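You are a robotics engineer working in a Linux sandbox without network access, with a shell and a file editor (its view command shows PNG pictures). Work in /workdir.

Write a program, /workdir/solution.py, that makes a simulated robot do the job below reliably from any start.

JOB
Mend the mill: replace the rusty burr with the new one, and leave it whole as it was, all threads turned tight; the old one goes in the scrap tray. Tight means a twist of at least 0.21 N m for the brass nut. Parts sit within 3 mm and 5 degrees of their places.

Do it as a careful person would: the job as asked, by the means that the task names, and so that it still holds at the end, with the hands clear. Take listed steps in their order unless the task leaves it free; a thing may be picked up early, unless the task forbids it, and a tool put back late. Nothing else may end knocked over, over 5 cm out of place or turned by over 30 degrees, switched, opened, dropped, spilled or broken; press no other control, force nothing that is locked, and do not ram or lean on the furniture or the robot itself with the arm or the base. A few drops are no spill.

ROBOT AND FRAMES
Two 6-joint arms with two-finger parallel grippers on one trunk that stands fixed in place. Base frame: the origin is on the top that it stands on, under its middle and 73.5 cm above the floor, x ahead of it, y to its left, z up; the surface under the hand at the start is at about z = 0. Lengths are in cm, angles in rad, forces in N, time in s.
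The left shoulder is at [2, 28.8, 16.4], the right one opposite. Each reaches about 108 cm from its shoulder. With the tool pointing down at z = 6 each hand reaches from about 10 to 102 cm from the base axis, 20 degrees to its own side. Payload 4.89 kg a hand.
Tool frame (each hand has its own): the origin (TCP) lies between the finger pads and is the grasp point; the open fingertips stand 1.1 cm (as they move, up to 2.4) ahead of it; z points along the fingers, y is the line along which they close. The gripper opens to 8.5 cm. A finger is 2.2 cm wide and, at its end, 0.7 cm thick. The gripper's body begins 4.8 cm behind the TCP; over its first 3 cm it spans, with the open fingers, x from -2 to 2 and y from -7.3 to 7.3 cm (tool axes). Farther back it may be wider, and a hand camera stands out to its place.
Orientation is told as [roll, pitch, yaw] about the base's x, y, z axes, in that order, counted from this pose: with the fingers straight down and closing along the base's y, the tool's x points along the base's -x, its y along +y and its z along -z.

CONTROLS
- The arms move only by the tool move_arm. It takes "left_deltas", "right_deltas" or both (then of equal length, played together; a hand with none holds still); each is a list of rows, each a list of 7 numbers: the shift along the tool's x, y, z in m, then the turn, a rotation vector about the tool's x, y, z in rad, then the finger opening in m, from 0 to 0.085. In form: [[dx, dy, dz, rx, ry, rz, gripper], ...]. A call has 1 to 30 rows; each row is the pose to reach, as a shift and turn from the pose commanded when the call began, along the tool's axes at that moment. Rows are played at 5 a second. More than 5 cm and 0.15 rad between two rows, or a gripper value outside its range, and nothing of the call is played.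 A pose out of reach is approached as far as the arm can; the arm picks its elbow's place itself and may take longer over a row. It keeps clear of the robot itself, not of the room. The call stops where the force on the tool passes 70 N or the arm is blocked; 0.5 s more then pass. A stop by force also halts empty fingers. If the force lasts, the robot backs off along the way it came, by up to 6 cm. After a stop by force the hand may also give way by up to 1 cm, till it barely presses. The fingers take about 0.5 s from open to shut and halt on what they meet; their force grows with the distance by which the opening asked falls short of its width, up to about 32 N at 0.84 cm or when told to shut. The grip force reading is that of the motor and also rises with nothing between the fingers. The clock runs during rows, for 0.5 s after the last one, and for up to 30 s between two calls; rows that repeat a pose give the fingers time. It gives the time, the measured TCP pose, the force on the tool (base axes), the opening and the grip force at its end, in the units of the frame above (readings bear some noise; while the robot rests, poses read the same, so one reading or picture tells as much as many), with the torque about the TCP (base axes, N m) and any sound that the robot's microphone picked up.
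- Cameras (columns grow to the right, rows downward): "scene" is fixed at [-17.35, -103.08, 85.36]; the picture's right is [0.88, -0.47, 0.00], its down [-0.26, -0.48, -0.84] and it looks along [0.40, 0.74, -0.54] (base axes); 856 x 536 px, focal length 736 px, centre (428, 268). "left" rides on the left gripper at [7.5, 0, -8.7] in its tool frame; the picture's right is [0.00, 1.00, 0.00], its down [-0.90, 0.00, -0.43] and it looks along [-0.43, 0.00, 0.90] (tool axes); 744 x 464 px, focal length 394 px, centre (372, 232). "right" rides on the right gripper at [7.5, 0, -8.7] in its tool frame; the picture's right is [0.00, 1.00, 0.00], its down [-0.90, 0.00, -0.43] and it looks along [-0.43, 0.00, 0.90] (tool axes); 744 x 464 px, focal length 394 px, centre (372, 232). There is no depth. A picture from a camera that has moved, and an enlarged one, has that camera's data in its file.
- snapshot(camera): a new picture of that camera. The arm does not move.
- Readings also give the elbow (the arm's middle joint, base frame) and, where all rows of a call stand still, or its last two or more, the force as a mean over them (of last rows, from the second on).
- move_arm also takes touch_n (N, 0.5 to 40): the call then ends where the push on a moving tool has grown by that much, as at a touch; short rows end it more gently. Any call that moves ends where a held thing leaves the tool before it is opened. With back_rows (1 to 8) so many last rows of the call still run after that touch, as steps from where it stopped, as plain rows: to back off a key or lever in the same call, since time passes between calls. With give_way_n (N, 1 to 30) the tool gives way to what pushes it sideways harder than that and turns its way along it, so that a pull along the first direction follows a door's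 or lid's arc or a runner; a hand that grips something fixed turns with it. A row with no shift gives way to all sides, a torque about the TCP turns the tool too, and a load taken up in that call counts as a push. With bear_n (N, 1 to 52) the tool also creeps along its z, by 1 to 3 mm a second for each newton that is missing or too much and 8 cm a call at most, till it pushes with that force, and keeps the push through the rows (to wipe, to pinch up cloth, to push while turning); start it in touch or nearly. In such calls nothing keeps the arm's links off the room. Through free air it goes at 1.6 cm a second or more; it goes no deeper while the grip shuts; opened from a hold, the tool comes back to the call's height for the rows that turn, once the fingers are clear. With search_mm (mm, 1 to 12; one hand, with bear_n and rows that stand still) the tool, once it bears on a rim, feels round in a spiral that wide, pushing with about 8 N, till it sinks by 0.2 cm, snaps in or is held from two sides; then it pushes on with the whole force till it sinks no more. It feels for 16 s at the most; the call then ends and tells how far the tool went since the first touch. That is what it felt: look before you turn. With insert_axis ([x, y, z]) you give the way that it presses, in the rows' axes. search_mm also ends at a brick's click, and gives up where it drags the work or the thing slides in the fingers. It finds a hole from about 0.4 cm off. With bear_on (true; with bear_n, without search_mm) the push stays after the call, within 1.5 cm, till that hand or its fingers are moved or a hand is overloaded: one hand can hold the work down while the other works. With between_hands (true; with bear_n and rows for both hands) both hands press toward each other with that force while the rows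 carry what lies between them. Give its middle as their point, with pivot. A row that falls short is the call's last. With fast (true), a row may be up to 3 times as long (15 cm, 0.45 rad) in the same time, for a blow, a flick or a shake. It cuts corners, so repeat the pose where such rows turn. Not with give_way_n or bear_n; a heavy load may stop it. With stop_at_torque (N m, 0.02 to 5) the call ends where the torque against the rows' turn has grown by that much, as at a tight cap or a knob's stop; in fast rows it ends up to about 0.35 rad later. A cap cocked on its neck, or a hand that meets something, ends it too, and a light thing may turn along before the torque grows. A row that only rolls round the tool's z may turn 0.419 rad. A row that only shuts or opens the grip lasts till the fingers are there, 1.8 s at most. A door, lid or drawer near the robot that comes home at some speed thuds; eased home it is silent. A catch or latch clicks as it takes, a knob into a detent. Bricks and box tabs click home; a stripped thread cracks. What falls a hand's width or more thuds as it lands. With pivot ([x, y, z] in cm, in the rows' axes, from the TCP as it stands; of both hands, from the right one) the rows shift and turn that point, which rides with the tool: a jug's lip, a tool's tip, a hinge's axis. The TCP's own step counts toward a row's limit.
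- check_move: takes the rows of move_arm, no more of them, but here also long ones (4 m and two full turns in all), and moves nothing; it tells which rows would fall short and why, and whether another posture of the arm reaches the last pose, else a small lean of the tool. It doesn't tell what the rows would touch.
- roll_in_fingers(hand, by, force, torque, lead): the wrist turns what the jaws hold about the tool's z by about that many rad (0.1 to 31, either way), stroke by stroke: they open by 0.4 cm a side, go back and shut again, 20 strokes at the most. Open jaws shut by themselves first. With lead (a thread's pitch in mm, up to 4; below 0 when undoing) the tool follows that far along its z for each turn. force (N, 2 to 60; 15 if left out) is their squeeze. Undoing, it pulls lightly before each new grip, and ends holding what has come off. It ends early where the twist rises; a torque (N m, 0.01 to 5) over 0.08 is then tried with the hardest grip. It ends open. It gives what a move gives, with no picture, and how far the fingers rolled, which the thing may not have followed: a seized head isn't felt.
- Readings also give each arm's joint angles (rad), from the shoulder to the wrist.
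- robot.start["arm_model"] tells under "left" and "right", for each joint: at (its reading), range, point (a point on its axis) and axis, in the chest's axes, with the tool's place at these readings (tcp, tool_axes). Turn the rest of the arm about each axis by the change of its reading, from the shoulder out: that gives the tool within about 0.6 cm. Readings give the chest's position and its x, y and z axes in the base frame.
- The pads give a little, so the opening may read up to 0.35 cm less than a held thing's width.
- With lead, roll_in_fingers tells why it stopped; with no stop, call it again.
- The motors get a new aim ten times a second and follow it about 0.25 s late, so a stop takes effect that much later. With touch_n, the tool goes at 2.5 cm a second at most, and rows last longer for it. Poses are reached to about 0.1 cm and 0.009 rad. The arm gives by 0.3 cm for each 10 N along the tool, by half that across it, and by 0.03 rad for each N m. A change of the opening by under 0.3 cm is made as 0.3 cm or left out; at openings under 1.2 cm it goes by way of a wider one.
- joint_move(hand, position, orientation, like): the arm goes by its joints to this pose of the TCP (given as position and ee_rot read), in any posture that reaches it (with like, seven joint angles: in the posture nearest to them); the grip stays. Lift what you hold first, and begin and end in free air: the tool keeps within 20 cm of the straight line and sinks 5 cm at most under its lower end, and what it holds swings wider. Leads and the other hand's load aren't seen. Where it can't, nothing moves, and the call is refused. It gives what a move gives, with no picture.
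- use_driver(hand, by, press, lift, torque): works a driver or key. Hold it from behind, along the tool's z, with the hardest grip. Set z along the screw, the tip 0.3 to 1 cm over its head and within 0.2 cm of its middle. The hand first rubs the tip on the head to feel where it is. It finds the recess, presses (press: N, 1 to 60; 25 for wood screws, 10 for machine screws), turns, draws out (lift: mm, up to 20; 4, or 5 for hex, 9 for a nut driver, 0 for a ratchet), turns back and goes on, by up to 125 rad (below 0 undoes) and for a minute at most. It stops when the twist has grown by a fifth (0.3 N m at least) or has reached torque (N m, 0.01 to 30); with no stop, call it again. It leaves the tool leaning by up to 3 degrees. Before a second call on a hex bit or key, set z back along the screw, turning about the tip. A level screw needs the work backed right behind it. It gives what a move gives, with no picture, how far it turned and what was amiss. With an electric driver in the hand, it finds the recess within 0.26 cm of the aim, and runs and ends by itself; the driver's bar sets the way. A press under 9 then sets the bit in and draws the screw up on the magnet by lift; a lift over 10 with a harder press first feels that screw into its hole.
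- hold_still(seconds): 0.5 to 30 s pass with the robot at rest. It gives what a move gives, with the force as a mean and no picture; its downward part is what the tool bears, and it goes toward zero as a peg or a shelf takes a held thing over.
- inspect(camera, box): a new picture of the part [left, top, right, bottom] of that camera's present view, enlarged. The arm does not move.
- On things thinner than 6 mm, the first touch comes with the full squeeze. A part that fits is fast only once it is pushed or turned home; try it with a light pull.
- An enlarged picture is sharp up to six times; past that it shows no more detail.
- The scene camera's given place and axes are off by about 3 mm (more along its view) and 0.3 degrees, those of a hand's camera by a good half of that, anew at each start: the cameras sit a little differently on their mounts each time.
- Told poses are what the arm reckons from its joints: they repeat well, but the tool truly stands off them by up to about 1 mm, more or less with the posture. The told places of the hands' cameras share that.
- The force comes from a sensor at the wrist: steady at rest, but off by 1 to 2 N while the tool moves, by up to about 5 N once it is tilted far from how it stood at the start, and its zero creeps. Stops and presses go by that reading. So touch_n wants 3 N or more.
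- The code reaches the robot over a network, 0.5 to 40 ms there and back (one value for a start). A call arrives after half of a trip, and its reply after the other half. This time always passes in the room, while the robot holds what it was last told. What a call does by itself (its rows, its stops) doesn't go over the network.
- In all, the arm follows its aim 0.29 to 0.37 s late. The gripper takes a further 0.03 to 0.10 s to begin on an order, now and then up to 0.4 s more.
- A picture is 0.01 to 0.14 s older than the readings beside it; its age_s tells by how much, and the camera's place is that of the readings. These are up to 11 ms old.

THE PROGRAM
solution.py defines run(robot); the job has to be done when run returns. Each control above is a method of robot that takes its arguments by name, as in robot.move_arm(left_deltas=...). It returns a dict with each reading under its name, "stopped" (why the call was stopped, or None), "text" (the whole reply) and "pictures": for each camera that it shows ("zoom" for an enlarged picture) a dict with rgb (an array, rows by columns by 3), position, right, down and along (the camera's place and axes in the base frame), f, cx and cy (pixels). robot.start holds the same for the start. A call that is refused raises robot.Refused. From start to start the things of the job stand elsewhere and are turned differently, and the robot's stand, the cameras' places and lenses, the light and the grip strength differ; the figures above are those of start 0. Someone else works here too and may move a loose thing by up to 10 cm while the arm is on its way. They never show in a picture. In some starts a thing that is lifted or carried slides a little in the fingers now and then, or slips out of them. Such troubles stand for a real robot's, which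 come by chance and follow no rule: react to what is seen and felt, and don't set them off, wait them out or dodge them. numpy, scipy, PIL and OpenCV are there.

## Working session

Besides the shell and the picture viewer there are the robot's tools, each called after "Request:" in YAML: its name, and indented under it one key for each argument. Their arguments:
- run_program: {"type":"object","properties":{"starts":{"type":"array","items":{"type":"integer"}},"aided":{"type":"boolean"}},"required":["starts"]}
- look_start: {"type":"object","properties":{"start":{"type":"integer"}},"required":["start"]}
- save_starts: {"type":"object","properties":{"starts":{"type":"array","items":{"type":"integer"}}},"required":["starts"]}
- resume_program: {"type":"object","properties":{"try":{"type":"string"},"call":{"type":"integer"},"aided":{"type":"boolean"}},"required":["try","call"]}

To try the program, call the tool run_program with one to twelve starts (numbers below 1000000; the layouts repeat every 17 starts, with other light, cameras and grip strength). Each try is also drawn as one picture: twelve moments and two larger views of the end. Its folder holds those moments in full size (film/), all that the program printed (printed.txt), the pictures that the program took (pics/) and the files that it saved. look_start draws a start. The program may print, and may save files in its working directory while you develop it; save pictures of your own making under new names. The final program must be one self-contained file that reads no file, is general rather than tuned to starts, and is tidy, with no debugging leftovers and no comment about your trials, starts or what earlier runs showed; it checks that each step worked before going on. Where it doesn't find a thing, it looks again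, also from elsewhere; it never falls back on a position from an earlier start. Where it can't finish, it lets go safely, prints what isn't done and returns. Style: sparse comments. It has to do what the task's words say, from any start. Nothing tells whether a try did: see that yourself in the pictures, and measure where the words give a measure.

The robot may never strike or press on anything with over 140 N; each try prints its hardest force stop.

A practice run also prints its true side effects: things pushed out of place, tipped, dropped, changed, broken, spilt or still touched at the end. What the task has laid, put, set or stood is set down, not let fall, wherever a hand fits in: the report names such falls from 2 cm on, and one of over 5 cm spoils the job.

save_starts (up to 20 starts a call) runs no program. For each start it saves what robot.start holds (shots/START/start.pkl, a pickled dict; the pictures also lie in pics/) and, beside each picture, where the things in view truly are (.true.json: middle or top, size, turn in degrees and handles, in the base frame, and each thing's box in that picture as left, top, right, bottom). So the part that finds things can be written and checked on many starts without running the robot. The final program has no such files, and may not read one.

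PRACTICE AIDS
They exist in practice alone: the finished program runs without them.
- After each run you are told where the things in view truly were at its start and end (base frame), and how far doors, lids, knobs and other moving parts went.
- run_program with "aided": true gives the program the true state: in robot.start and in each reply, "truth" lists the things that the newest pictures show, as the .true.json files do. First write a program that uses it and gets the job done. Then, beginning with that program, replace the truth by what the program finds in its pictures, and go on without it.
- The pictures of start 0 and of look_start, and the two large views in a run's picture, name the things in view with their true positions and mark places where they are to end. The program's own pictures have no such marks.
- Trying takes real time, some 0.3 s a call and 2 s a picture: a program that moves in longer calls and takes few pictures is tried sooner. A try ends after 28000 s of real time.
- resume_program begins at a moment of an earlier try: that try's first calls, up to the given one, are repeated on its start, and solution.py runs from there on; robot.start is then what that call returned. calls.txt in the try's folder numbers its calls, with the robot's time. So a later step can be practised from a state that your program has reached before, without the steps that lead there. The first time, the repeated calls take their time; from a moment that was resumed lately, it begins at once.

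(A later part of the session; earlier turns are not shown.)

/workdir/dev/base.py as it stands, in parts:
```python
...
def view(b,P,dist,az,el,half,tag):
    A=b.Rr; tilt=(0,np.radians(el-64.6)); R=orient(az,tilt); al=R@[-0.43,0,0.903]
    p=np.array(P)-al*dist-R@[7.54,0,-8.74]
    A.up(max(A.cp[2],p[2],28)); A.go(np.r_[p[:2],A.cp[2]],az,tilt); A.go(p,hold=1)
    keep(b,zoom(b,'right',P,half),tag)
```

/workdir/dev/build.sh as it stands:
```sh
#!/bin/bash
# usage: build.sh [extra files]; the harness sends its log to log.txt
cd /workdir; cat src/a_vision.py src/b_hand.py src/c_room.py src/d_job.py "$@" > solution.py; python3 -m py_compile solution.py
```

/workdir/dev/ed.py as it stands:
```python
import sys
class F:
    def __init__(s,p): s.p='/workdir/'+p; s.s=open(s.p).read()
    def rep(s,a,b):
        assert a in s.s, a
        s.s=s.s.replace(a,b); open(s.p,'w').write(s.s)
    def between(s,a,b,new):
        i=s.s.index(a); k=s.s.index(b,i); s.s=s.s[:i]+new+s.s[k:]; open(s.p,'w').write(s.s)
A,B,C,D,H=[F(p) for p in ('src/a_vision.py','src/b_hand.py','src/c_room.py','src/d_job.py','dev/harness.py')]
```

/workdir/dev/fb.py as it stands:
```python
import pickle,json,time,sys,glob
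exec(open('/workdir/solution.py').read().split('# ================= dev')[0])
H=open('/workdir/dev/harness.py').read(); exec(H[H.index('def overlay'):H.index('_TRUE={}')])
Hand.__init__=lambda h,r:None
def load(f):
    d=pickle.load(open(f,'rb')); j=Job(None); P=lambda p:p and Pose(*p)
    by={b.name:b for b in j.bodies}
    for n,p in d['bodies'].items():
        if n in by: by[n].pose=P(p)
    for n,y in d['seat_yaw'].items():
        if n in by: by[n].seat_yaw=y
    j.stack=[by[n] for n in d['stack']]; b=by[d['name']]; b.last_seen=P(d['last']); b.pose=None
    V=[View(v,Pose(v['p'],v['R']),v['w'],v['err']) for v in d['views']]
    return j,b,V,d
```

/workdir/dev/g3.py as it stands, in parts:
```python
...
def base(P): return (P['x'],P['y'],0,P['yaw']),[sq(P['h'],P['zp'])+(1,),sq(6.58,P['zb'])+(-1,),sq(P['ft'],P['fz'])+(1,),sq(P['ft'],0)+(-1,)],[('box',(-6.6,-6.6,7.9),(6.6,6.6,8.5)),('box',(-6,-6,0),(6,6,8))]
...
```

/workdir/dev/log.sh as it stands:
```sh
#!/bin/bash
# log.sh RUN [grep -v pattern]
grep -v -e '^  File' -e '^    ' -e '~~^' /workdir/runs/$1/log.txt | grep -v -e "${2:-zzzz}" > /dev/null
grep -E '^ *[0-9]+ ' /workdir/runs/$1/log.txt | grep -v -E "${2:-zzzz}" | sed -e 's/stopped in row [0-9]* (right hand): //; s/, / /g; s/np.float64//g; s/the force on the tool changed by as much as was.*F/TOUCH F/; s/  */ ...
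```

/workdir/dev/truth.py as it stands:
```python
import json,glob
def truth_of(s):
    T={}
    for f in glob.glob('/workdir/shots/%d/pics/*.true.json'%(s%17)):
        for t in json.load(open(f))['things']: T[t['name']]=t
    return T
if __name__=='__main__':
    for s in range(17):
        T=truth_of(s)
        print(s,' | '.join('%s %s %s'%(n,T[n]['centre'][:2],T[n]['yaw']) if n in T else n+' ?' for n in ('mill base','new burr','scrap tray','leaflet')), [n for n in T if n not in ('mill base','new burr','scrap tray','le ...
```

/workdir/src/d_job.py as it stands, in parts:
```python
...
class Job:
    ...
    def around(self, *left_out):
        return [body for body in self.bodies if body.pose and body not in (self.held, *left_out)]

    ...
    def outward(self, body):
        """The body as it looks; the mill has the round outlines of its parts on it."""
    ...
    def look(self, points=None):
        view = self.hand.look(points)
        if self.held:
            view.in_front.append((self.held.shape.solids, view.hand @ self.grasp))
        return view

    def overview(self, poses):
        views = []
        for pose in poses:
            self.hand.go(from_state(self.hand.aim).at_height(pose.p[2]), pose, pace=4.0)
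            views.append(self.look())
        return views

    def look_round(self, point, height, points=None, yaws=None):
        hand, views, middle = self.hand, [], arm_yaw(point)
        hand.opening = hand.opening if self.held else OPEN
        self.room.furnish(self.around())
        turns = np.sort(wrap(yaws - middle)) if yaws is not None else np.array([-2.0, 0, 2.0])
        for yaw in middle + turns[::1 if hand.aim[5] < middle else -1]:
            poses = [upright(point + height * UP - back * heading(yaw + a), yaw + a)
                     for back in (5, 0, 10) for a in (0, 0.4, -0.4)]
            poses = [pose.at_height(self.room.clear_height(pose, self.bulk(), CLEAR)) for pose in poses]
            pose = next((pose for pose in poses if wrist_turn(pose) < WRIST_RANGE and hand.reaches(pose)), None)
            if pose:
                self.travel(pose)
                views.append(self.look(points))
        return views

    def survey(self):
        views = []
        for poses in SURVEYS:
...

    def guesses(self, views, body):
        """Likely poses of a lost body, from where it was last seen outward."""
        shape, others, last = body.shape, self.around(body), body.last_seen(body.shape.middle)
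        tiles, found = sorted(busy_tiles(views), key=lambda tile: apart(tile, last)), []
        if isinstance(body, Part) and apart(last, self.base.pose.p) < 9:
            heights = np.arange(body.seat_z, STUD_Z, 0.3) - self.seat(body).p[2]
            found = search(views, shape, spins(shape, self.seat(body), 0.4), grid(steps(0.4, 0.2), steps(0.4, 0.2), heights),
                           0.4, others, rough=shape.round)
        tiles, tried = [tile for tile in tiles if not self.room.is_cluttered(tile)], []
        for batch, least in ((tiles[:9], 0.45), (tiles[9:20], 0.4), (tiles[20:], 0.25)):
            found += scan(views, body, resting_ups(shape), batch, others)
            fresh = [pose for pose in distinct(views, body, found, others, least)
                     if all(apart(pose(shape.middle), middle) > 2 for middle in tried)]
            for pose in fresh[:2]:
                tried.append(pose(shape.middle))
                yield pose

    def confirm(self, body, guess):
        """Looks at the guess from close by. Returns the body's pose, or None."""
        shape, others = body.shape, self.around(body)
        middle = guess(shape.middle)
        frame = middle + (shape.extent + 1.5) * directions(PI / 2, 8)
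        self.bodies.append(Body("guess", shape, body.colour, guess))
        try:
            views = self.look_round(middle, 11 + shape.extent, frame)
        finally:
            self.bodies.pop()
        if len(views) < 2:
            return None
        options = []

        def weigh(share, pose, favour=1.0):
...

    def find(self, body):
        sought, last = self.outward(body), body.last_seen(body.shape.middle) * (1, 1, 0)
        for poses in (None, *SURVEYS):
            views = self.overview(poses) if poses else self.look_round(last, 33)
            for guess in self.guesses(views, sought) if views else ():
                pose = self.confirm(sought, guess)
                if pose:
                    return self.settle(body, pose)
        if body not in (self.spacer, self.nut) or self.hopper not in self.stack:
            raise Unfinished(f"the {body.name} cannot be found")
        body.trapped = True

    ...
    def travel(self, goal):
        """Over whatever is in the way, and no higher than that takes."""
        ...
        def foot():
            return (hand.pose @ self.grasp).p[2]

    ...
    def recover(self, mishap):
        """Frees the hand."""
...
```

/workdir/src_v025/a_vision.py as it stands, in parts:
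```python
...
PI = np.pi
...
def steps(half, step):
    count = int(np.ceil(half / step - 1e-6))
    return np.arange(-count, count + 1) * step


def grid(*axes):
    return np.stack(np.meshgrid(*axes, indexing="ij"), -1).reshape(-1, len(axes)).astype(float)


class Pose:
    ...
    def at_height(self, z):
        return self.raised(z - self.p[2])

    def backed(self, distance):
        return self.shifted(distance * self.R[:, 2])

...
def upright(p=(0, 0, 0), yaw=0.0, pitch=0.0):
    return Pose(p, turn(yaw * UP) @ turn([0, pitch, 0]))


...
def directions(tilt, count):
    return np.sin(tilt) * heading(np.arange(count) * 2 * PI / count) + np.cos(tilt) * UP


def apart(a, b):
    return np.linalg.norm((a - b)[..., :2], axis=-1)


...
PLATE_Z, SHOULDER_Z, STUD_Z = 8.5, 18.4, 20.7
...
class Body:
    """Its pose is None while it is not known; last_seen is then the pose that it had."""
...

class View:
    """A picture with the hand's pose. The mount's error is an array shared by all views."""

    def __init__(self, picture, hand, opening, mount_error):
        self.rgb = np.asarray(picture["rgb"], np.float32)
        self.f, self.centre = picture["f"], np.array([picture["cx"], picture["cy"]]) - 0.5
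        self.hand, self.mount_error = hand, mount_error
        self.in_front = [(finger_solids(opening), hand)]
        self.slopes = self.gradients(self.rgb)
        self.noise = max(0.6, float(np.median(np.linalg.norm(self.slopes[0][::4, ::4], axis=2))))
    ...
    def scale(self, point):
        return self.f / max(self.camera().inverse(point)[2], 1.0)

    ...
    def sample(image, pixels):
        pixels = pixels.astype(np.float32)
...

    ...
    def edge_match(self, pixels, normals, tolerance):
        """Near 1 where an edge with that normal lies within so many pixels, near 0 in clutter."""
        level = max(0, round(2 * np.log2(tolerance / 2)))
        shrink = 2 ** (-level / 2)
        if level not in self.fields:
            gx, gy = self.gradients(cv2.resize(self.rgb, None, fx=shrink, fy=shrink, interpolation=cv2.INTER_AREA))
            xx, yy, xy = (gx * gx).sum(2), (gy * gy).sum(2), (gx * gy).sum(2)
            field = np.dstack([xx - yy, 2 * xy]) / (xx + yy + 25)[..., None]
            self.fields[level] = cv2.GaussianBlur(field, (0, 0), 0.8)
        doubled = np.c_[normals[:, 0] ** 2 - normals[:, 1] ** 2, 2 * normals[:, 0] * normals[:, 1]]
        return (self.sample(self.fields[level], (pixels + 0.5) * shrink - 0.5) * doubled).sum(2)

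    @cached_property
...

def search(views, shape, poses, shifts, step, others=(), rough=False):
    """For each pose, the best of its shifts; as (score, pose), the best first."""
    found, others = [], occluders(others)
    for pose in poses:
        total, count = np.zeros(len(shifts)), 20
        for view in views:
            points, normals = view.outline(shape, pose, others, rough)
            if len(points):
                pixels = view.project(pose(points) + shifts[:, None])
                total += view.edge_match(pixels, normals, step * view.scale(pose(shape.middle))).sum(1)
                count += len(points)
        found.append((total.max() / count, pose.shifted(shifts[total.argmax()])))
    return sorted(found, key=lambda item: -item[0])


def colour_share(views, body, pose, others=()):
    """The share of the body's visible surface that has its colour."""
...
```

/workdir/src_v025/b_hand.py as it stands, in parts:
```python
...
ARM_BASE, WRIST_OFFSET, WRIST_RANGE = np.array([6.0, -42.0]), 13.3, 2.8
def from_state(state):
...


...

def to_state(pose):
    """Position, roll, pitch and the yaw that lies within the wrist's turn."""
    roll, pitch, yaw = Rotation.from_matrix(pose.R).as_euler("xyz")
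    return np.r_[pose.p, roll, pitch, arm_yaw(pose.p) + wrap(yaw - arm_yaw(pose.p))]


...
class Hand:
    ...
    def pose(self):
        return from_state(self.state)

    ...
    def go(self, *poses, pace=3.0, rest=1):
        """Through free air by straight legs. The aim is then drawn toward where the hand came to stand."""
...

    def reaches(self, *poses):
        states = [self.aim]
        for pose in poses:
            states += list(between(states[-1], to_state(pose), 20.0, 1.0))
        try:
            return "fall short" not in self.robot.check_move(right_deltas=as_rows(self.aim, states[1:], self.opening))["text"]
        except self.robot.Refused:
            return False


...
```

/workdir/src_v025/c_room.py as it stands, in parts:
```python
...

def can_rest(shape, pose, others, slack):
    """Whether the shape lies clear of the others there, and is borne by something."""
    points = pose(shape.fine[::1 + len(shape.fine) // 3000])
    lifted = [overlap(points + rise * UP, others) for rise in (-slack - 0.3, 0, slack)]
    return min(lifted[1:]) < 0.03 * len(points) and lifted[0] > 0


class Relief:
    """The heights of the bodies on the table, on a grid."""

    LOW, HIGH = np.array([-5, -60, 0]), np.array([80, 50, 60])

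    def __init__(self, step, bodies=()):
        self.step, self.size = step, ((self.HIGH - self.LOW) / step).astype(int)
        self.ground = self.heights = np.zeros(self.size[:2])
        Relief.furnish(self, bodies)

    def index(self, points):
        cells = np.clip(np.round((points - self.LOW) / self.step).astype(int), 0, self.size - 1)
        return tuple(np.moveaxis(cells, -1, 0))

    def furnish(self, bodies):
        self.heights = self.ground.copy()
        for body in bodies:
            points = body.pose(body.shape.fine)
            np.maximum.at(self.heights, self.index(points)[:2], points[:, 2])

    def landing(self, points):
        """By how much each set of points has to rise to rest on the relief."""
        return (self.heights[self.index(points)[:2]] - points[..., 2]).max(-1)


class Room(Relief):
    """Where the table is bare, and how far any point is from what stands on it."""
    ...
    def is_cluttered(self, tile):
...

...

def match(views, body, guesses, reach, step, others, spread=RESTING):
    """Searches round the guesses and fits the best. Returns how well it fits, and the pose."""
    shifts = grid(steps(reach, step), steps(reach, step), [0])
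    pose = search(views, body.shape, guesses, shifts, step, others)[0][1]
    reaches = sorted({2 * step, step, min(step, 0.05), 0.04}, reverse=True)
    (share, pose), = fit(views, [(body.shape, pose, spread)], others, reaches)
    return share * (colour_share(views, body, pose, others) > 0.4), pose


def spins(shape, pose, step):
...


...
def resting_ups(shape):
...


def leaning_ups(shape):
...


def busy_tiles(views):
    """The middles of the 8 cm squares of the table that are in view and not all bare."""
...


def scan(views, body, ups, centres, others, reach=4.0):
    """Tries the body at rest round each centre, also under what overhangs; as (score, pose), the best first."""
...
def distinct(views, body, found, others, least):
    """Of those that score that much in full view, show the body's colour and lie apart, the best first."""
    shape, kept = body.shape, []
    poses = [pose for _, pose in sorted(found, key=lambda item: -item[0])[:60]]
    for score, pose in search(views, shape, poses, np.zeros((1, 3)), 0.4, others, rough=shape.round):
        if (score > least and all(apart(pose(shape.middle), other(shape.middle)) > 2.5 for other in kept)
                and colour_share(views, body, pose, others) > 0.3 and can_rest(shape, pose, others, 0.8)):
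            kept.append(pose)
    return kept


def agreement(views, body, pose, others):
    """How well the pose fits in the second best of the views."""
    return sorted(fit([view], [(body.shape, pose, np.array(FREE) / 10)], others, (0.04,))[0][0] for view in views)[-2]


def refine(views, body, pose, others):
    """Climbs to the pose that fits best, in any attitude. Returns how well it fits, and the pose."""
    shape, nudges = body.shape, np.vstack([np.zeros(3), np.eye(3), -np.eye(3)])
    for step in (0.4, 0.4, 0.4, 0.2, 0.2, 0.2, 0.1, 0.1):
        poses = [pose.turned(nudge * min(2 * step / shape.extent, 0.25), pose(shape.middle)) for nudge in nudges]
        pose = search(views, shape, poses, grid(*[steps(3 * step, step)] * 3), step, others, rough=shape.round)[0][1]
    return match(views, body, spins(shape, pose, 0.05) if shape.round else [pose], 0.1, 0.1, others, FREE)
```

```bash
cd /workdir; python3 - <<'E'
exec(open('dev/ed.py').read())
A.rep('''        doubled = np.c_[normals[:, 0] ** 2 - normals[:, 1] ** 2, 2 * normals[:, 0] * normals[:, 1]]
        return (self.sample(self.fields[level], (pixels + 0.5) * shrink - 0.5) * doubled).sum(2)
''','''        return (self.sample(self.fields[level], (pixels + 0.5) * shrink - 0.5) * doubled(normals)).sum(2)
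''')
A.rep('''class View:
''','''def doubled(normals):
    return np.c_[normals[:, 0] ** 2 - normals[:, 1] ** 2, 2 * normals[:, 0] * normals[:, 1]]


def balanced(weights, normals, balance=1.0):
    """The sum of the edge points' weights, less what they have in excess along one direction."""
    return weights.sum(-1) - balance * np.linalg.norm(weights @ doubled(normals), axis=-1)


class View:
''')
A.rep('''def search(views, shape, poses, shifts, step, others=(), rough=False):''','''BAL = 0.0
def search(views, shape, poses, shifts, step, others=(), rough=False):''')
A.rep('''                total += view.edge_match(pixels, normals, step * view.scale(pose(shape.middle))).sum(1)
                count += len(points)
''','''                total += balanced(view.edge_match(pixels, normals, step * view.scale(pose(shape.middle))), normals, BAL)
                count += balanced(np.ones(len(points)), normals, BAL)
''')
E
dev/build.sh dev/harness.py
cat > dev/t10.py <<'E'
exec(open('dev/fb.py').read())
from multiprocessing import Pool
def one(f):
    global BAL
    j,b,V,d=load(f)
    if not V or not d['truth']: return
    j.room=Room([],[]); s=j.outward(b); out=[]
    for BAL in (0,0.6,1.0):
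        t=time.process_time(); rank=None; n=0
        for n,g in enumerate(j.guesses(V,s),1):
            if apart(g(s.shape.middle),np.array(d['truth']['centre']))<2.5 and rank is None: rank=n;break
        out.append('%s/%d %.0fs'%(rank,n,time.process_time()-t))
    return '%s %s t%s z%s nv%d: '%(f[5:-4],b.name,d['truth']['tilt'],d['truth']['foot_top_z'][0],len(V))+' | '.join(out)
cv2.setNumThreads(1)
F=[f for f in sorted(glob.glob('runs/02[345]_*/wide_*.pkl')) if not('025_start28' in f and int(f.split('_')[-1][:-4])>500)]
for r in Pool(2).imap(one,F,1):
    if r: print(r,flush=True)
E
time python3 dev/t10.py
```

```text
023_start0/wide_220 hopper t0 z8.5 nv3: 1/1 13s | 1/1 12s | 1/1 12s
023_start0/wide_322 crank t0 z0.0 nv3: 1/1 26s | 1/1 25s | 1/1 49s
023_start12/wide_223 hopper t0 z8.5 nv3: 1/1 11s | 1/1 11s | 1/1 11s
023_start3/wide_199 new burr t0 z8.5 nv3: None/2 21s | None/0 22s | None/0 23s
023_start3/wide_244 hopper t0 z8.5 nv3: 1/1 13s | 1/1 13s | 1/1 13s
024_start3/wide_322 hopper t0 z8.5 nv3: 1/1 13s | 1/1 13s | 1/1 13s
024_start5/wide_286 hopper t0 z8.5 nv3: 1/1 13s | 1/1 13s | 1/1 13s
024_start7/wide_209 spacer t5 z18.3 nv3: None/6 9s | None/2 9s | None/0 8s
024_start7/wide_281 hopper t8 z-0.6 nv3: 1/1 11s | 1/1 10s | 1/1 10s
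024_start7/wide_417 brass nut t180 z0.0 nv3: 1/1 3s | 1/1 2s | 1/1 2s
024_start7/wide_447 brass nut t180 z0.0 nv3: 1/1 2s | 1/1 2s | 1/1 2s
024_start7/wide_471 brass nut t180 z0.0 nv3: 1/1 3s | 1/1 2s | 1/1 2s
025_start25/wide_116 spacer t90 z11.2 nv3: None/4 8s | None/2 8s | None/2 8s
025_start25/wide_185 rusty burr t0 z8.5 nv3: None/2 31s | None/1 32s | None/1 32s
025_start26/wide_101 brass nut t0 z0.0 nv3: 1/1 2s | 1/1 2s | 1/1 2s
025_start26/wide_166 hopper t6 z9.3 nv3: 1/1 13s | 1/1 13s | 1/1 14s
025_start26/wide_218 rusty burr t74 z-0.5 nv3: 1/1 32s | 1/1 32s | None/0 32s
025_start27/wide_128 spacer t180 z0.0 nv3: 1/1 3s | 1/1 3s | 1/1 3s
025_start27/wide_179 hopper t5 z-0.2 nv3: 1/1 12s | 1/1 11s | 1/1 12s
025_start27/wide_244 hopper t5 z-0.2 nv3: 1/1 11s | 1/1 11s | 1/1 11s
025_start27/wide_277 hopper t5 z-0.2 nv3: 1/1 9s | 1/1 9s | 1/1 9s
025_start27/wide_94 brass nut t0 z0.0 nv3: 1/1 2s | 1/1 2s | 1/1 2s
025_start28/wide_129 spacer t5 z17.2 nv3: 1/1 3s | 1/1 3s | 1/1 3s
Still running in the background as job /tmp/bash_jobs.1000/1154546bc78f (pid 5845).
```

```bash
tail -n +24 /tmp/bash_jobs.1000/1154546bc78f/stdout; cat /tmp/bash_jobs.1000/1154546bc78f/rc
```

```text
025_start28/wide_180 crank t0 z0.0 nv3: 1/1 70s | 1/1 147s | 1/1 141s
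025_start28/wide_215 hopper t15 z-1.0 nv3: 1/1 11s | 1/1 11s | 1/1 23s
025_start28/wide_374 spacer t6 z17.1 nv3: None/4 9s | None/2 8s | None/1 8s
025_start28/wide_449 spacer t6 z17.1 nv3: None/5 8s | 2/2 9s | 2/2 9s
025_start28/wide_492 spacer t6 z17.1 nv3: None/5 9s | None/2 10s | None/0 9s
025_start28/wide_95 brass nut t0 z0.0 nv3: 1/1 2s | 1/1 2s | 1/1 2s
025_start29/wide_153 spacer t44 z11.4 nv3: None/4 10s | None/2 9s | None/1 10s
025_start29/wide_187 crank t0 z0.0 nv3: 1/1 33s | 1/1 34s | 1/1 32s
025_start29/wide_221 hopper t73 z-2.7 nv3: 2/2 48s | 2/2 51s | None/0 53s
025_start29/wide_282 rusty burr t100 z-2.4 nv3: 1/1 33s | 1/1 34s | 1/1 34s
025_start29/wide_331 scrap tray t0 z0.0 nv3: 1/1 2s | 1/1 3s | 1/1 3s
025_start29/wide_420 hopper t0 z0.0 nv3: 1/1 11s | 1/1 11s | 1/1 11s
025_start29/wide_956 hopper t0 z0.0 nv3: 1/1 11s | 1/1 11s | 1/1 11s
025_start29/wide_96 brass nut t0 z20.0 nv3: 1/1 3s | 1/1 3s | 1/1 3s
025_start29/wide_986 hopper t0 z0.0 nv3: 1/1 12s | 1/1 11s | 1/1 11s
025_start30/wide_145 crank t0 z0.0 nv3: 1/1 29s | 1/1 28s | 1/1 62s
025_start30/wide_180 hopper t42 z9.7 nv3: None/2 48s | 2/2 49s | 1/1 50s
025_start30/wide_222 hopper t42 z9.7 nv3: 1/1 24s | 1/1 50s | 1/1 51s
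025_start30/wide_93 brass nut t0 z0.0 nv3: 1/1 2s | 1/1 2s | 1/1 2s
025_start31/wide_154 hopper t8 z-0.3 nv3: 1/1 11s | 1/1 10s | 1/1 11s
025_start31/wide_273 spacer t0 z0.0 nv3: 1/1 3s | 1/1 3s | 1/1 3s
025_start31/wide_306 spacer t0 z0.0 nv3: 1/1 3s | 1/1 3s | 1/1 3s
025_start31/wide_339 spacer t180 z0.0 nv3: 3/3 6s | 1/1 6s | 1/1 5s
025_start31/wide_415 spacer t180 z0.0 nv3: 1/1 2s | 1/1 2s | 1/1 2scat: /tmp/bash_jobs.1000/1154546bc78f/rc: No such file or directory
```

```bash
cd /workdir; dev/log.sh 025_start25 'align' 260 | awk '$1>=172 && $1<=275'; sed -n '186,203p;232,236p' runs/025_start25/calls.txt | cut -c1-300
```

```text
 172 INJECTED drop of rusty burr at [32.5 9.7 32.1]
 173 grip w 0.0 F [0.2 0.6 0.4]
 173 !! travel Mishap the held thing left the tool
 173 == recover t=297 
 176 == find rusty burr t=301 
 186 check 3 : row 3 (row 3: the arm can't take that pose from this posture; short by 3.0 cm and 0.087 rad; no clear posture reaches the last pose from here; it does with the tool turned
 187 check 3 : row 3 (row 3: the arm can't take that pose from this posture; short by 4.2 cm and 0.157 rad; no clear posture reaches the last pose from here; it does with the tool turned
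 194 check 3 : row 2 3 (row 2: the arm would meet the robot's body; short by 1.7 cm and 0.227 rad; another posture of the arm reaches the last pose)
 195 check 2 : row 2 (row 2: the arm would meet the robot's body; short by 6.6 cm and 0.716 rad; another posture of the arm reaches the last pose)
 196 check 3 : row 2 3 (row 2: the arm would meet the robot's body; short by 2.3 cm and 0.349 rad; another posture of the arm reaches the last pose)
 197 check 3 : row 2 3 (row 2: the arm would meet the robot's body; short by 1.7 cm and 0.384 rad; no clear posture reaches the last pose from here; it does with the tool turned by [-0.
 198 check 2 : row 1 2 (row 1: the arm would meet the robot's body; short by 0.2 cm and 0.07 rad; another posture of the arm reaches the last pose)
 199 check 3 : row 2 3 (row 2: the arm would meet the robot's body; short by 1.7 cm and 0.471 rad; no clear posture reaches the last pose from here; it does with the tool turned by [-0.
 201 stop: the arm was blocked (arm near the robot's body); the comman [15.11 -32.06 31.79] F [1.5 0.3 -0.7] w 8.53
 201 !! travel Mishap the arm was blocked (arm near the robot's body); the commanded pose is now the measured one
 201 == recover t=350 
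 204 == find rusty burr t=354 try 2
 205 check 3 : row 1 2 3 (row 1: the arm would meet the robot's body; short by 13.9 cm and 0.157 rad; another posture of the arm reaches the last pose)
 206 check 3 : row 1 2 3 (row 1: the arm would meet the robot's body; short by 13.4 cm and 0.017 rad; another posture of the arm reaches the last pose)
 207 check 3 : row 1 2 3 (row 1: the arm would meet the robot's body; short by 14.3 cm and 0.279 rad; another posture of the arm reaches the last pose)
 208 check 3 : row 1 2 3 (row 1: the arm would meet the robot's body; short by 12.8 cm and 0.157 rad; another posture of the arm reaches the last pose)
 209 check 3 : row 1 2 3 (row 1: the arm would meet the robot's body; short by 12.8 cm and 0.017 rad; another posture of the arm reaches the last pose)
 210 check 3 : row 1 2 3 (row 1: the arm would meet the robot's body; short by 12.8 cm and 0.279 rad; another posture of the arm reaches the last pose)
 211 check 3 : row 1 2 3 (row 1: the arm would meet the robot's body; short by 15.1 cm and 0.157 rad; another posture of the arm reaches the last pose)
 212 check 3 : row 1 2 3 (row 1: the arm would meet the robot's body; short by 14.0 cm and 0.017 rad; another posture of the arm reaches the last pose)
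 213 check 3 : row 1 2 3 (row 1: the arm would meet the robot's body; short by 15.8 cm and 0.279 rad; another posture of the arm reaches the last pose)
 214 check 2 : row 1 2 (row 1: the arm would meet the robot's body; short by 17.2 cm and 0.716 rad; another posture of the arm reaches the last pose)
 215 check 2 : row 1 2 (row 1: the arm would meet the robot's body; short by 17.1 cm and 0.908 rad; another posture of the arm reaches the last pose)
 216 check 2 : row 1 2 (row 1: the arm would meet the robot's body; short by 17.7 cm and 0.524 rad; another posture of the arm reaches the last pose)
 217 check 3 : row 1 2 3 (row 1: the arm would meet the robot's body; short by 12.8 cm and 0.471 rad; another posture of the arm reaches the last pose)
 218 check 3 : row 1 2 3 (row 1: the arm would meet the robot's body; short by 12.8 cm and 0.593 rad; another posture of the arm reaches the last pose)
 219 check 3 : row 1 2 3 (row 1: the arm would meet the robot's body; short by 12.8 cm and 0.349 rad; another posture of the arm reaches the last pose)
 220 check 2 : row 1 2 (row 1: the arm would meet the robot's body; short by 14.9 cm and 0.716 rad; another posture of the arm reaches the last pose)
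 221 check 2 : row 1 2 (row 1: the arm would meet the robot's body; short by 14.6 cm and 0.908 rad; another posture of the arm reaches the last pose)
 222 check 2 : row 1 2 (row 1: the arm would meet the robot's body; short by 15.9 cm and 0.524 rad; another posture of the arm reaches the last pose)
 223 check 4 : row 1 2 3 4 (row 1: the arm would meet the robot's body; short by 9.6 cm and 0.82 rad; another posture of the arm reaches the last pose)
 224 check 4 : row 1 2 3 4 (row 1: the arm would meet the robot's body; short by 10.1 cm and 0.908 rad; another posture of the arm reaches the last pose)
 225 check 4 : row 1 2 3 4 (row 1: the arm would meet the robot's body; short by 9.2 cm and 0.716 rad; another posture of the arm reaches the last pose)
 226 check 4 : row 1 2 3 4 (row 1: the arm would meet the robot's body; short by 9.3 cm and 0.803 rad; another posture of the arm reaches the last pose)
 227 check 4 : row 1 2 3 4 (row 1: the arm would meet the robot's body; short by 9.4 cm and 0.89 rad; another posture of the arm reaches the last pose)
 228 check 4 : row 1 2 3 4 (row 1: the arm would meet the robot's body; short by 9.3 cm and 0.716 rad; another posture of the arm reaches the last pose)
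 229 check 4 : row 1 2 3 4 (row 1: the arm would meet the robot's body; short by 10.0 cm and 0.82 rad; another posture of the arm reaches the last pose)
 230 check 4 : row 1 2 3 4 (row 1: the arm would meet the robot's body; short by 10.9 cm and 0.908 rad; another posture of the arm reaches the last pose)
 231 check 4 : row 1 2 3 4 (row 1: the arm would meet the robot's body; short by 9.1 cm and 0.716 rad; another posture of the arm reaches the last pose)
 232 stop: ["right hand out of reach approached as far as the arm can: row 5 (row 5: the arm would meet the robot's body; short by 2.0 cm and 0.07 rad)"] [15.49 -31.85 46.01] F [0.3 0.6 -0.1] w 8.53
 232 !! find Mishap a pose is out of reach
 232 == recover t=356 try 2
 235 stop: the arm was blocked; the commanded pose is now the measured [15.59 -31.82 43.78] F [0.3 0.5 -0.9] w 8.53
 235 !! recover Mishap the arm was blocked; the commanded pose is now the measured one
 235 == recover t=360 try 2
 238 == find rusty burr t=364 try 3
 239 check 3 : row 1 2 3 (row 1: the arm would meet the robot's body; short by 15.1 cm and 0.157 rad; another posture of the arm reaches the last pose)
 240 check 3 : row 1 2 3 (row 1: the arm would meet the robot's body; short by 14.6 cm and 0.035 rad; another posture of the arm reaches the last pose)
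 241 check 3 : row 1 2 3 (row 1: the arm would meet the robot's body; short by 15.4 cm and 0.297 rad; another posture of the arm reaches the last pose)
 242 check 3 : row 1 2 3 (row 1: the arm would meet the robot's body; short by 13.9 cm and 0.157 rad; another posture of the arm reaches the last pose)
 243 check 3 : row 1 2 3 (row 1: the arm would meet the robot's body; short by 13.9 cm and 0.035 rad; another posture of the arm reaches the last pose)
 244 check 3 : row 1 2 3 (row 1: the arm would meet the robot's body; short by 13.9 cm and 0.297 rad; another posture of the arm reaches the last pose)
 245 check 3 : row 1 2 3 (row 1: the arm would meet the robot's body; short by 16.3 cm and 0.157 rad; another posture of the arm reaches the last pose)
 246 check 3 : row 1 2 3 (row 1: the arm would meet the robot's body; short by 15.4 cm and 0.017 rad; another posture of the arm reaches the last pose)
 247 check 3 : row 1 2 3 (row 1: the arm would meet the robot's body; short by 16.9 cm and 0.297 rad; another posture of the arm reaches the last pose)
 248 check 2 : row 1 2 (row 1: the arm would meet the robot's body; short by 18.6 cm and 0.75 rad; another posture of the arm reaches the last pose)
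 249 check 2 : row 1 2 (row 1: the arm would meet the robot's body; short by 18.5 cm and 0.96 rad; another posture of the arm reaches the last pose)
 250 check 2 : row 1 2 (row 1: the arm would meet the robot's body; short by 19.2 cm and 0.559 rad; another posture of the arm reaches the last pose)
 251 check 3 : row 1 2 3 (row 1: the arm would meet the robot's body; short by 13.9 cm and 0.506 rad; another posture of the arm reaches the last pose)
 252 check 3 : row 1 2 3 (row 1: the arm would meet the robot's body; short by 13.9 cm and 0.628 rad; another posture of the arm reaches the last pose)
 253 check 3 : row 1 2 3 (row 1: the arm would meet the robot's body; short by 13.9 cm and 0.367 rad; another posture of the arm reaches the last pose)
 254 check 2 : row 1 2 (row 1: the arm would meet the robot's body; short by 16.4 cm and 0.75 rad; another posture of the arm reaches the last pose)
 255 check 2 : row 1 2 (row 1: the arm would meet the robot's body; short by 16.1 cm and 0.96 rad; another posture of the arm reaches the last pose)
 256 check 2 : row 1 2 (row 1: the arm would meet the robot's body; short by 17.6 cm and 0.559 rad; another posture of the arm reaches the last pose)
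 257 check 4 : row 1 2 3 4 (row 1: the arm would meet the robot's body; short by 10.6 cm and 0.873 rad; another posture of the arm reaches the last pose)
 258 check 4 : row 1 2 3 4 (row 1: the arm would meet the robot's body; short by 11.1 cm and 0.977 rad; another posture of the arm reaches the last pose)
 259 check 4 : row 1 2 3 4 (row 1: the arm would meet the robot's body; short by 10.2 cm and 0.768 rad; another posture of the arm reaches the last pose)
 260 check 4 : row 1 2 3 4 (row 1: the arm would meet the robot's body; short by 10.4 cm and 0.873 rad; another posture of the arm reaches the last pose)
 261 check 4 : row 1 2 3 4 (row 1: the arm would meet the robot's body; short by 10.4 cm and 0.977 rad; another posture of the arm reaches the last pose)
 262 check 4 : row 1 2 3 4 (row 1: the arm would meet the robot's body; short by 10.4 cm and 0.768 rad; another posture of the arm reaches the last pose)
 263 check 4 : row 1 2 3 4 (row 1: the arm would meet the robot's body; short by 11.0 cm and 0.873 rad; another posture of the arm reaches the last pose)
 264 check 4 : row 1 2 3 4 (row 1: the arm would meet the robot's body; short by 11.8 cm and 0.977 rad; another posture of the arm reaches the last pose)
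 265 check 4 : row 1 2 3 4 (row 1: the arm would meet the robot's body; short by 10.0 cm and 0.768 rad; another posture of the arm reaches the last pose)
 266 stop: ["right hand out of reach approached as far as the arm can: row 2 (row 2: the arm would meet the robot's body; short by 2.4 cm and 0.087 rad)"] [15.58 -31.8 45.92] F [0.7 0.5 -1.2] w 8.53
 266 !! find Mishap a pose is out of reach
 266 == recover t=366 try 3
 269 == find rusty burr t=370 try 4
 270 check 3 : row 1 2 3 (row 1: the arm would meet the robot's body; short by 15.3 cm and 0.157 rad; another posture of the arm reaches the last pose)
 271 check 3 : row 1 2 3 (row 1: the arm would meet the robot's body; short by 14.8 cm and 0.035 rad; another posture of the arm reaches the last pose)
 272 check 3 : row 1 2 3 (row 1: the arm would meet the robot's body; short by 15.6 cm and 0.297 rad; another posture of the arm reaches the last pose)
 273 check 3 : row 1 2 3 (row 1: the arm would meet the robot's body; short by 14.1 cm and 0.157 rad; another posture of the arm reaches the last pose)
 274 check 3 : row 1 2 3 (row 1: the arm would meet the robot's body; short by 14.1 cm and 0.035 rad; another posture of the arm reaches the last pose)
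 275 check 3 : row 1 2 3 (row 1: the arm would meet the robot's body; short by 14.1 cm and 0.297 rad; another posture of the arm reaches the last pose)
186 340.8 s check_move
187 340.8 s check_move
188 340.9 s check_move
189 344.6 s move_arm
190 344.6 s inspect
191 344.7 s check_move
192 348.8 s move_arm
193 348.8 s inspect
194 348.8 s check_move
195 348.9 s check_move
196 348.9 s check_move
197 348.9 s check_move
198 349.0 s check_move
199 349.0 s check_move
200 349.1 s check_move
201 350.0 s move_arm
202 351.5 s hold_still
203 352.8 s move_arm
232 356.4 s move_arm
233 357.9 s hold_still
234 359.1 s move_arm
235 360.2 s move_arm
236 361.7 s hold_still
```

```bash
cd /workdir; tail -n 8 /tmp/bash_jobs.1000/1154546bc78f/stdout; cat > dev/t9.py <<'E'
exec(open('dev/fb.py').read())
R=pickle.load(open('dev/opts.pkl','rb'))
rows=[]
for f,opts,t in R:
    j,b,V,d=load(f); others=j.around(b)
    for s,p,Rm in opts:
        pose=Pose(p,Rm); c=pose(b.shape.bulk); c=(c.min(0)+c.max(0))/2
        err=np.linalg.norm(c-np.array(d['truth']['centre'])) if d['truth'] else -1
        err2=np.linalg.norm(pose(b.shape.middle)-np.array(d['truth']['centre'])) if d['truth'] else -1
        m=[]
        for BAL in (1.0,0.6):
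            for st in (0.05,0.1): m.append(search(V,b.shape,[pose],np.zeros((1,3)),st,others)[0][0])
        rows.append((b.name,min(err,err2),s,*m,np.degrees(pose.tilt),f[5:-4]))
for name in ('spacer','brass nut','crank','hopper','rusty burr','new burr'):
    print(name)
    r=[x for x in rows if x[0]==name]
    tr=sorted([x for x in r if x[1]<0.8],key=lambda x:x[3])[:4]; fa=sorted([x for x in r if x[1]>=0.8],key=lambda x:-x[3])[:4]
    for k,l in (('T',tr),('F',fa)):
        for x in l: print(' ',k,'e%.1f q%.2f | b1 %.2f %.2f  b.6 %.2f %.2f t%.0f %s'%x[1:])
E
python3 dev/t9.py
```

```text
025_start30/wide_180 hopper t42 z9.7 nv3: None/2 48s | 2/2 49s | 1/1 50s
025_start30/wide_222 hopper t42 z9.7 nv3: 1/1 24s | 1/1 50s | 1/1 51s
025_start30/wide_93 brass nut t0 z0.0 nv3: 1/1 2s | 1/1 2s | 1/1 2s
025_start31/wide_154 hopper t8 z-0.3 nv3: 1/1 11s | 1/1 10s | 1/1 11s
025_start31/wide_273 spacer t0 z0.0 nv3: 1/1 3s | 1/1 3s | 1/1 3s
025_start31/wide_306 spacer t0 z0.0 nv3: 1/1 3s | 1/1 3s | 1/1 3s
025_start31/wide_339 spacer t180 z0.0 nv3: 3/3 6s | 1/1 6s | 1/1 5s
025_start31/wide_415 spacer t180 z0.0 nv3: 1/1 2s | 1/1 2s | 1/1 2s
spacer
  T e0.2 q0.79 | b1 0.57 0.67  b.6 0.58 0.68 t1 025_start31/close_366
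  T e0.2 q0.89 | b1 0.66 0.71  b.6 0.67 0.72 t1 025_start27/close_137
  T e0.1 q0.86 | b1 0.66 0.68  b.6 0.67 0.68 t0 025_start31/close_315
  T e0.2 q0.88 | b1 0.67 0.68  b.6 0.67 0.68 t0 025_start31/close_282
  F e13.6 q0.00 | b1 0.18 0.18  b.6 0.19 0.20 t55 025_start28/close_737
  F e17.7 q0.00 | b1 0.12 0.09  b.6 0.20 0.22 t86 025_start28/close_943
  F e4.4 q0.50 | b1 0.10 0.17  b.6 0.25 0.30 t84 025_start28/close_961
  F e3.4 q0.38 | b1 0.10 0.16  b.6 0.17 0.26 t63 025_start28/close_934
brass nut
  T e0.1 q0.73 | b1 0.60 0.69  b.6 0.61 0.70 t0 025_start28/close_104
  T e0.2 q0.77 | b1 0.61 0.68  b.6 0.61 0.69 t0 025_start29/close_105
  T e0.1 q0.71 | b1 0.65 0.73  b.6 0.66 0.73 t1 025_start26/close_110
  T e0.2 q0.76 | b1 0.66 0.73  b.6 0.66 0.73 t0 025_start27/close_103
  F e13.0 q0.80 | b1 0.20 0.20  b.6 0.54 0.55 t99 024_start7/close_483
  F e13.0 q0.40 | b1 0.06 0.09  b.6 0.26 0.31 t100 024_start7/close_427
  F e15.9 q0.63 | b1 0.01 -0.05  b.6 0.28 0.30 t67 024_start7/close_427
  F e15.8 q0.54 | b1 0.00 -0.04  b.6 0.27 0.31 t69 024_start7/close_427
crank
  T e0.2 q0.85 | b1 0.61 0.63  b.6 0.62 0.64 t0 025_start28/close_189
  T e0.3 q0.88 | b1 0.64 0.64  b.6 0.67 0.67 t1 023_start0/close_331
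  T e0.2 q0.93 | b1 0.66 0.66  b.6 0.69 0.69 t0 025_start29/close_196
  T e0.2 q0.90 | b1 0.67 0.67  b.6 0.68 0.68 t0 025_start32/close_159
hopper
  T e0.1 q0.78 | b1 0.60 0.61  b.6 0.59 0.61 t73 025_start29/close_256
  T e0.1 q0.91 | b1 0.75 0.75  b.6 0.76 0.76 t41 025_start30/close_231
  T e0.1 q0.91 | b1 0.75 0.75  b.6 0.76 0.76 t41 025_start30/close_231
  T e0.1 q0.91 | b1 0.75 0.75  b.6 0.76 0.76 t41 025_start30/close_231
  F e2.5 q0.23 | b1 0.14 0.17  b.6 0.15 0.17 t171 025_start30/close_231
  F e28.1 q0.00 | b1 0.10 0.10  b.6 0.14 0.14 t68 025_start27/close_271
  F e28.5 q0.00 | b1 0.09 0.09  b.6 0.14 0.14 t61 025_start27/close_271
  F e28.5 q0.00 | b1 0.09 0.09  b.6 0.14 0.14 t61 025_start27/close_271
rusty burr
  T e0.1 q0.75 | b1 0.57 0.61  b.6 0.54 0.58 t100 025_start29/close_291
  T e0.2 q0.84 | b1 0.60 0.61  b.6 0.62 0.63 t74 025_start26/close_227
  T e0.2 q0.84 | b1 0.60 0.61  b.6 0.62 0.63 t74 025_start26/close_227
  T e0.2 q0.84 | b1 0.60 0.61  b.6 0.62 0.63 t74 025_start26/close_227
  F e1.3 q0.33 | b1 0.10 0.14  b.6 0.13 0.17 t113 025_start26/close_227
new burr
  T e0.1 q0.87 | b1 0.62 0.63  b.6 0.59 0.61 t0 025_start32/close_246
  T e0.1 q0.83 | b1 0.67 0.69  b.6 0.64 0.66 t0 023_start3/close_208
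```

```bash
cd /workdir; cat /tmp/bash_jobs.1000/1154546bc78f/rc; tail -n 5 /tmp/bash_jobs.1000/1154546bc78f/stdout; python3 - <<'E'
exec(open('dev/ed.py').read())
A.rep('''BAL = 0.0
def search(views, shape, poses, shifts, step, others=(), rough=False):''','''def search(views, shape, poses, shifts, step, others=(), rough=False, balance=0.6):''')
A.rep('''                total += balanced(view.edge_match(pixels, normals, step * view.scale(pose(shape.middle))), normals, BAL)
                count += balanced(np.ones(len(points)), normals, BAL)
''','''                matches = view.edge_match(pixels, normals, step * view.scale(pose(shape.middle)))
                total += balanced(matches, normals, balance)
                count += balanced(np.ones(len(points)), normals, balance)
''')
A.rep('def balanced(weights, normals, balance=1.0):','def balanced(weights, normals, balance):')
C.between('def can_rest(','class Relief:','')
C.rep('''                and colour_share(views, body, pose, others) > 0.3 and can_rest(shape, pose, others, 0.8)):''','''                and colour_share(views, body, pose, others) > 0.3):''')
C.between('def agreement(','def refine(','')
C.s+='''

def locate(views, body, guess, others, can_lean):
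    """The pose near the guess that these close views bear out, or None."""
    shape, options, middle = body.shape, [], guess(body.shape.middle)

    def weigh(share, pose, favour=1.0):
        (score, _), = search(views, shape, [pose], NO_SHIFT, 0.1, others, balance=1.0)
        options.append((favour * score * (share > 0), pose))

    if can_lean:
        weigh(*refine(views, body, guess, others))
        if options[0][0] < 0.55:
            for _, pose in scan(views, body, leaning_ups(shape), [middle], others, reach=2.8)[:4]:
                weigh(*refine(views, body, pose, others))
        guess = max(options, key=lambda item: item[0])[1]
    if guess.tilt < 0.15 and guess.p[2] < 0.25 or not can_lean:
        turns = spins(shape, upright(guess.p * (1, 1, 0), guess.yaw), 0.15)
        weigh(*match(views, body, turns, 0.8, 0.1, others), favour=1.15)
    score, pose = max(options, key=lambda item: item[0])
    return pose if score > 0.38 else None
'''
C.rep('poses, np.zeros((1, 3)), 0.4, others','poses, NO_SHIFT, 0.4, others')
C.rep('''def match(views, body, guesses''','''NO_SHIFT = np.zeros((1, 3))


def match(views, body, guesses''')
D.between('    def guesses(self, views, body):','    def find(self, body):','''    def guesses(self, views, body):
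        """Likely poses of a lost body: on the shaft, and from where it was last seen outward."""
        shape, others, last = body.shape, self.around(body), body.last_seen(body.shape.middle)
        tiles = [tile for tile in busy_tiles(views) if is_roomy(tile, 15) and not self.room.is_cluttered(tile)]
        tiles.sort(key=lambda tile: apart(tile, last))
        found, tried, ups = [], [], resting_ups(shape)
        rounds = [(ups, tiles[:9], 0.4), (ups, tiles[9:20], 0.35), (ups, tiles[20:], 0.22)]
        if isinstance(body, Part) and apart(last, self.base.place) < 12:
            seat = self.seat(body)
            shifts = grid(steps(0.4, 0.2), steps(0.4, 0.2), np.arange(body.seat_z, STUD_Z, 0.3) - seat.p[2])
            found = search(views, shape, spins(shape, seat, 0.4), shifts, 0.4, others, rough=shape.round)
            rounds.insert(1, (leaning_ups(shape), [self.base.place], 0.35))
        for ups, centres, least in rounds:
            found += scan(views, body, ups, centres, others)
            fresh = [pose for pose in distinct(views, body, found, others, least)
                     if all(apart(pose(shape.middle), middle) > 2 for middle in tried)]
            for pose in fresh[:2]:
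                tried.append(pose(shape.middle))
                yield pose

    def confirm(self, body, guess):
        """Looks at the guess from close by. Returns the body's pose, or None."""
        shape, others, middle = body.shape, self.around(body), guess(body.shape.middle)
        self.bodies.append(Body("guess", shape, body.colour, guess))
        try:
            views = self.look_round(middle, 11 + shape.extent, middle + (shape.extent + 1.5) * directions(PI / 2, 8))
        finally:
            self.bodies.pop()
        return locate(views, body, guess, others, isinstance(body, Part)) if len(views) > 1 else None

''')
D.between('    def overview(self, poses):','    def look_round(','''    def overview(self, poses):
        views = []
        for pose in poses:
            if self.room:
                self.travel(pose)
            else:
                self.hand.go(from_state(self.hand.aim).at_height(pose.p[2]), pose, pace=4.0)
            views.append(self.look())
        return views

''')
D.rep('''            if pose:
                self.travel(pose)
                views.append(self.look(points))
        return views''','''            if pose:
                try:
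                    self.travel(pose)
                    views.append(self.look(points))
                except Mishap as mishap:
                    self.recover(mishap)
        return views''')
B.rep('''def to_state(pose):''','''def is_roomy(point, margin=21):
    """Whether it lies clear of the trunk and of the arm's own foot."""
    return point[0] > margin - 9 and apart(point[:2], ARM_BASE) > margin


def to_state(pose):''')
B.rep('''    def reaches(self, *poses):
        states = [self.aim]
''','''    def reaches(self, *poses):
        if not all(is_roomy(pose.backed(18.5).p) for pose in poses):
            return False
        states = [self.aim]
''')
E
dev/build.sh dev/harness.py
cat > dev/t10.py <<'E'
exec(open('dev/fb.py').read())
from multiprocessing import Pool
def one(f):
    j,b,V,d=load(f)
    if not V or not d['truth']: return
    j.room=Room([],[]); s=j.outward(b); out=[]
    t=time.process_time(); rank=None; n=0
    for n,g in enumerate(j.guesses(V,s),1):
        if apart(g(s.shape.middle),np.array(d['truth']['centre']))<2.5 and rank is None: rank=n;break
    out.append('%s/%d %.0fs'%(rank,n,time.process_time()-t)+(' t%.0f z%.1f'%(np.degrees(g.tilt),g.p[2]) if rank else ''))
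    return '%s %s t%s z%s nv%d: '%(f[5:-4],b.name,d['truth']['tilt'],d['truth']['foot_top_z'][0],len(V))+' | '.join(out)
cv2.setNumThreads(1)
F=['runs/%s.pkl'%a for a in sys.argv[1:]]
for r in Pool(2).imap(one,F,1):
    if r: print(r,flush=True)
E
time python3 dev/t10.py 023_start3/wide_199 024_start7/wide_209 025_start25/wide_116 025_start25/wide_185 025_start28/wide_374 025_start28/wide_449 025_start28/wide_492 025_start29/wide_153 025_start29/wide_221 025_start30/wide_180 025_start28/wide_180 025_start26/wide_218
```

```text
0
025_start31/wide_415 spacer t180 z0.0 nv3: 1/1 2s | 1/1 2s | 1/1 2s
025_start32/wide_150 crank t0 z0.0 nv3: 1/1 29s | 1/1 59s | 1/1 57s
025_start32/wide_184 hopper t0 z0.0 nv3: 1/1 42s | 1/1 43s | 1/1 40s
025_start32/wide_237 new burr t0 z0.0 nv3: 1/1 7s | 1/1 6s | 1/1 6s
025_start32/wide_99 brass nut t0 z0.0 nv3: 1/1 5s | 1/1 4s | 1/1 4s
023_start3/wide_199 new burr t0 z8.5 nv3: 1/1 6s t0 z8.5
024_start7/wide_209 spacer t5 z18.3 nv3: 1/1 3s t0 z18.4
025_start25/wide_116 spacer t90 z11.2 nv3: None/2 8s
025_start25/wide_185 rusty burr t0 z8.5 nv3: 1/1 6s t0 z8.5
025_start28/wide_374 spacer t6 z17.1 nv3: None/2 7s
025_start28/wide_449 spacer t6 z17.1 nv3: 1/1 5s t0 z15.9
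025_start28/wide_492 spacer t6 z17.1 nv3: None/2 11s
025_start29/wide_153 spacer t44 z11.4 nv3: None/3 11s
025_start29/wide_221 hopper t73 z-2.7 nv3: 1/1 54s t73 z5.5
025_start30/wide_180 hopper t42 z9.7 nv3: 2/2 45s t73 z21.8
025_start28/wide_180 crank t0 z0.0 nv3: 1/1 64s t0 z0.0
025_start26/wide_218 rusty burr t74 z-0.5 nv3: 1/1 31s t100 z5.5
real	2m19.559s
user	4m11.857s
sys	0m0.268s
```

```bash
cd /workdir; cat > dev/t8.py <<'E'
exec(open('dev/fb.py').read())
from multiprocessing import Pool
def one(f):
    j,b,V,d=load(f)
    if len(V)<2 or not d['truth']: return None
    guess=Pose(*d['guess']); s=j.outward(b); c=np.array(d['truth']['centre'])
    p=locate(V,s,guess,j.around(b),isinstance(b,Part))
    near=apart(guess(b.shape.middle),c)<3
    ok=p and apart(p(b.shape.middle),c)<1.2
    return ('TP' if ok else 'FP' if p else 'FN' if near else 'TN'),f,b.name
cv2.setNumThreads(1)
R=[r for r in Pool(2).map(one,sorted(glob.glob('runs/02[345]_*/close_*.pkl')),1) if r]
import collections
print(collections.Counter(r[0] for r in R),[r for r in R if r[0][0]=='F'])
E
time python3 dev/t8.py; cat dev/t3.py; time python3 dev/t3.py 2>&1 | tail -30
```

```text
Counter({'TN': 46, 'TP': 41, 'FN': 1}) [('FN', 'runs/025_start29/close_340.pkl', 'scrap tray')]
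import pickle,json,time,sys
exec(open('solution.py').read().split('# ================= dev')[0]); exec(open('dev/truth.py').read().split('if __name__')[0])
class R: pass
for s in [0, 1, 2, 3, 4, 5, 7, 10, 12, 13, 14, 15]:
    err=np.zeros(6)
    V=[View(p,Pose(hp,hR),w,err) for p,hp,hR,w in pickle.load(open('runs/015_start%d/survey.pkl'%s,'rb'))][:3]
    Hand.__init__=lambda h,r:None
    j=Job(None); j.overview=lambda p:V
    t=time.time()
    try: j.survey()
    except Mishap as e: print(e)
    T=truth_of(s)
    print(s,'t%.1f'%(time.time()-t),*['%s %s %.0f'%(n[:9],np.round(b.middle[:2]-T[n]['centre'][:2],1),np.degrees(wrap(b.pose.yaw-np.radians(T[n]['yaw']),b.shape.period))) for b,n in ((j.base,'mill base'),(j.crank,'mill crank'),(j.tray,'scrap tray'),(j.new_burr,'new burr')) if b.pose and n in T])
0 t20.6 mill base [-0.3  0.3] -0 mill cran [-0.3  0.3] 0 new burr [-0.4  0.3] 1
1 t17.3 mill base [ 0.4 -0.1] -1 mill cran [ 0.4 -0.3] -2 scrap tra [0.1 0.2] -1 new burr [ 0.3 -0.1] 1
2 t16.7 mill base [ 0.1 -0. ] 0 mill cran [ 0.1 -0. ] 0 new burr [0.  0.1] 1
3 t18.9 mill base [-0.2  0.1] -0 mill cran [-0.3  0.1] -1 scrap tra [-0.5  0.4] 0 new burr [-0.3  0.1] 1
4 t23.8 mill base [-0.1  0.3] -1 mill cran [-0.1  0.1] -0 scrap tra [-0.   0.2] 0 new burr [-0.2  0.1] -2
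5 t21.2 mill base [ 0.1 -0. ] -0 mill cran [ 0.1 -0. ] 0 scrap tra [0.  0.1] 0 new burr [ 0.1 -0.1] 0
7 t20.3 mill base [-0.2 -0.2] -0 mill cran [-0.2 -0.1] 0 scrap tra [-0.3  0.1] -0 new burr [-0.2 -0.1] 0
10 t19.1 mill base [-0.1 -0.1] -0 mill cran [-0.1 -0.1] 0 scrap tra [-0.2  0.1] -0 new burr [-0.1 -0.1] 1
12 t19.4 mill base [-0.4 -0.1] -0 mill cran [-0.5 -0.2] -1 scrap tra [-0.7  0. ] 0 new burr [-0.4 -0.1] -6
13 t18.6 mill base [-0.3  0.1] 1 mill cran [-0.2  0.1] 1 scrap tra [-0.3 -0.1] -1 new burr [-0.2  0.2] 1
14 t15.8 mill base [0.2 0.4] 0 mill cran [-0.   0.3] 0 scrap tra [0. 0.] -0 new burr [0.1 0.1] -4
15 t18.9 mill base [0. 0.] -0 mill cran [-0.1  0. ] 1 new burr [-0.  0.] 1
real	2m54.628s
user	5m44.849s
sys	0m0.618s

real	3m51.411s
user	3m53.316s
sys	0m0.232s
```

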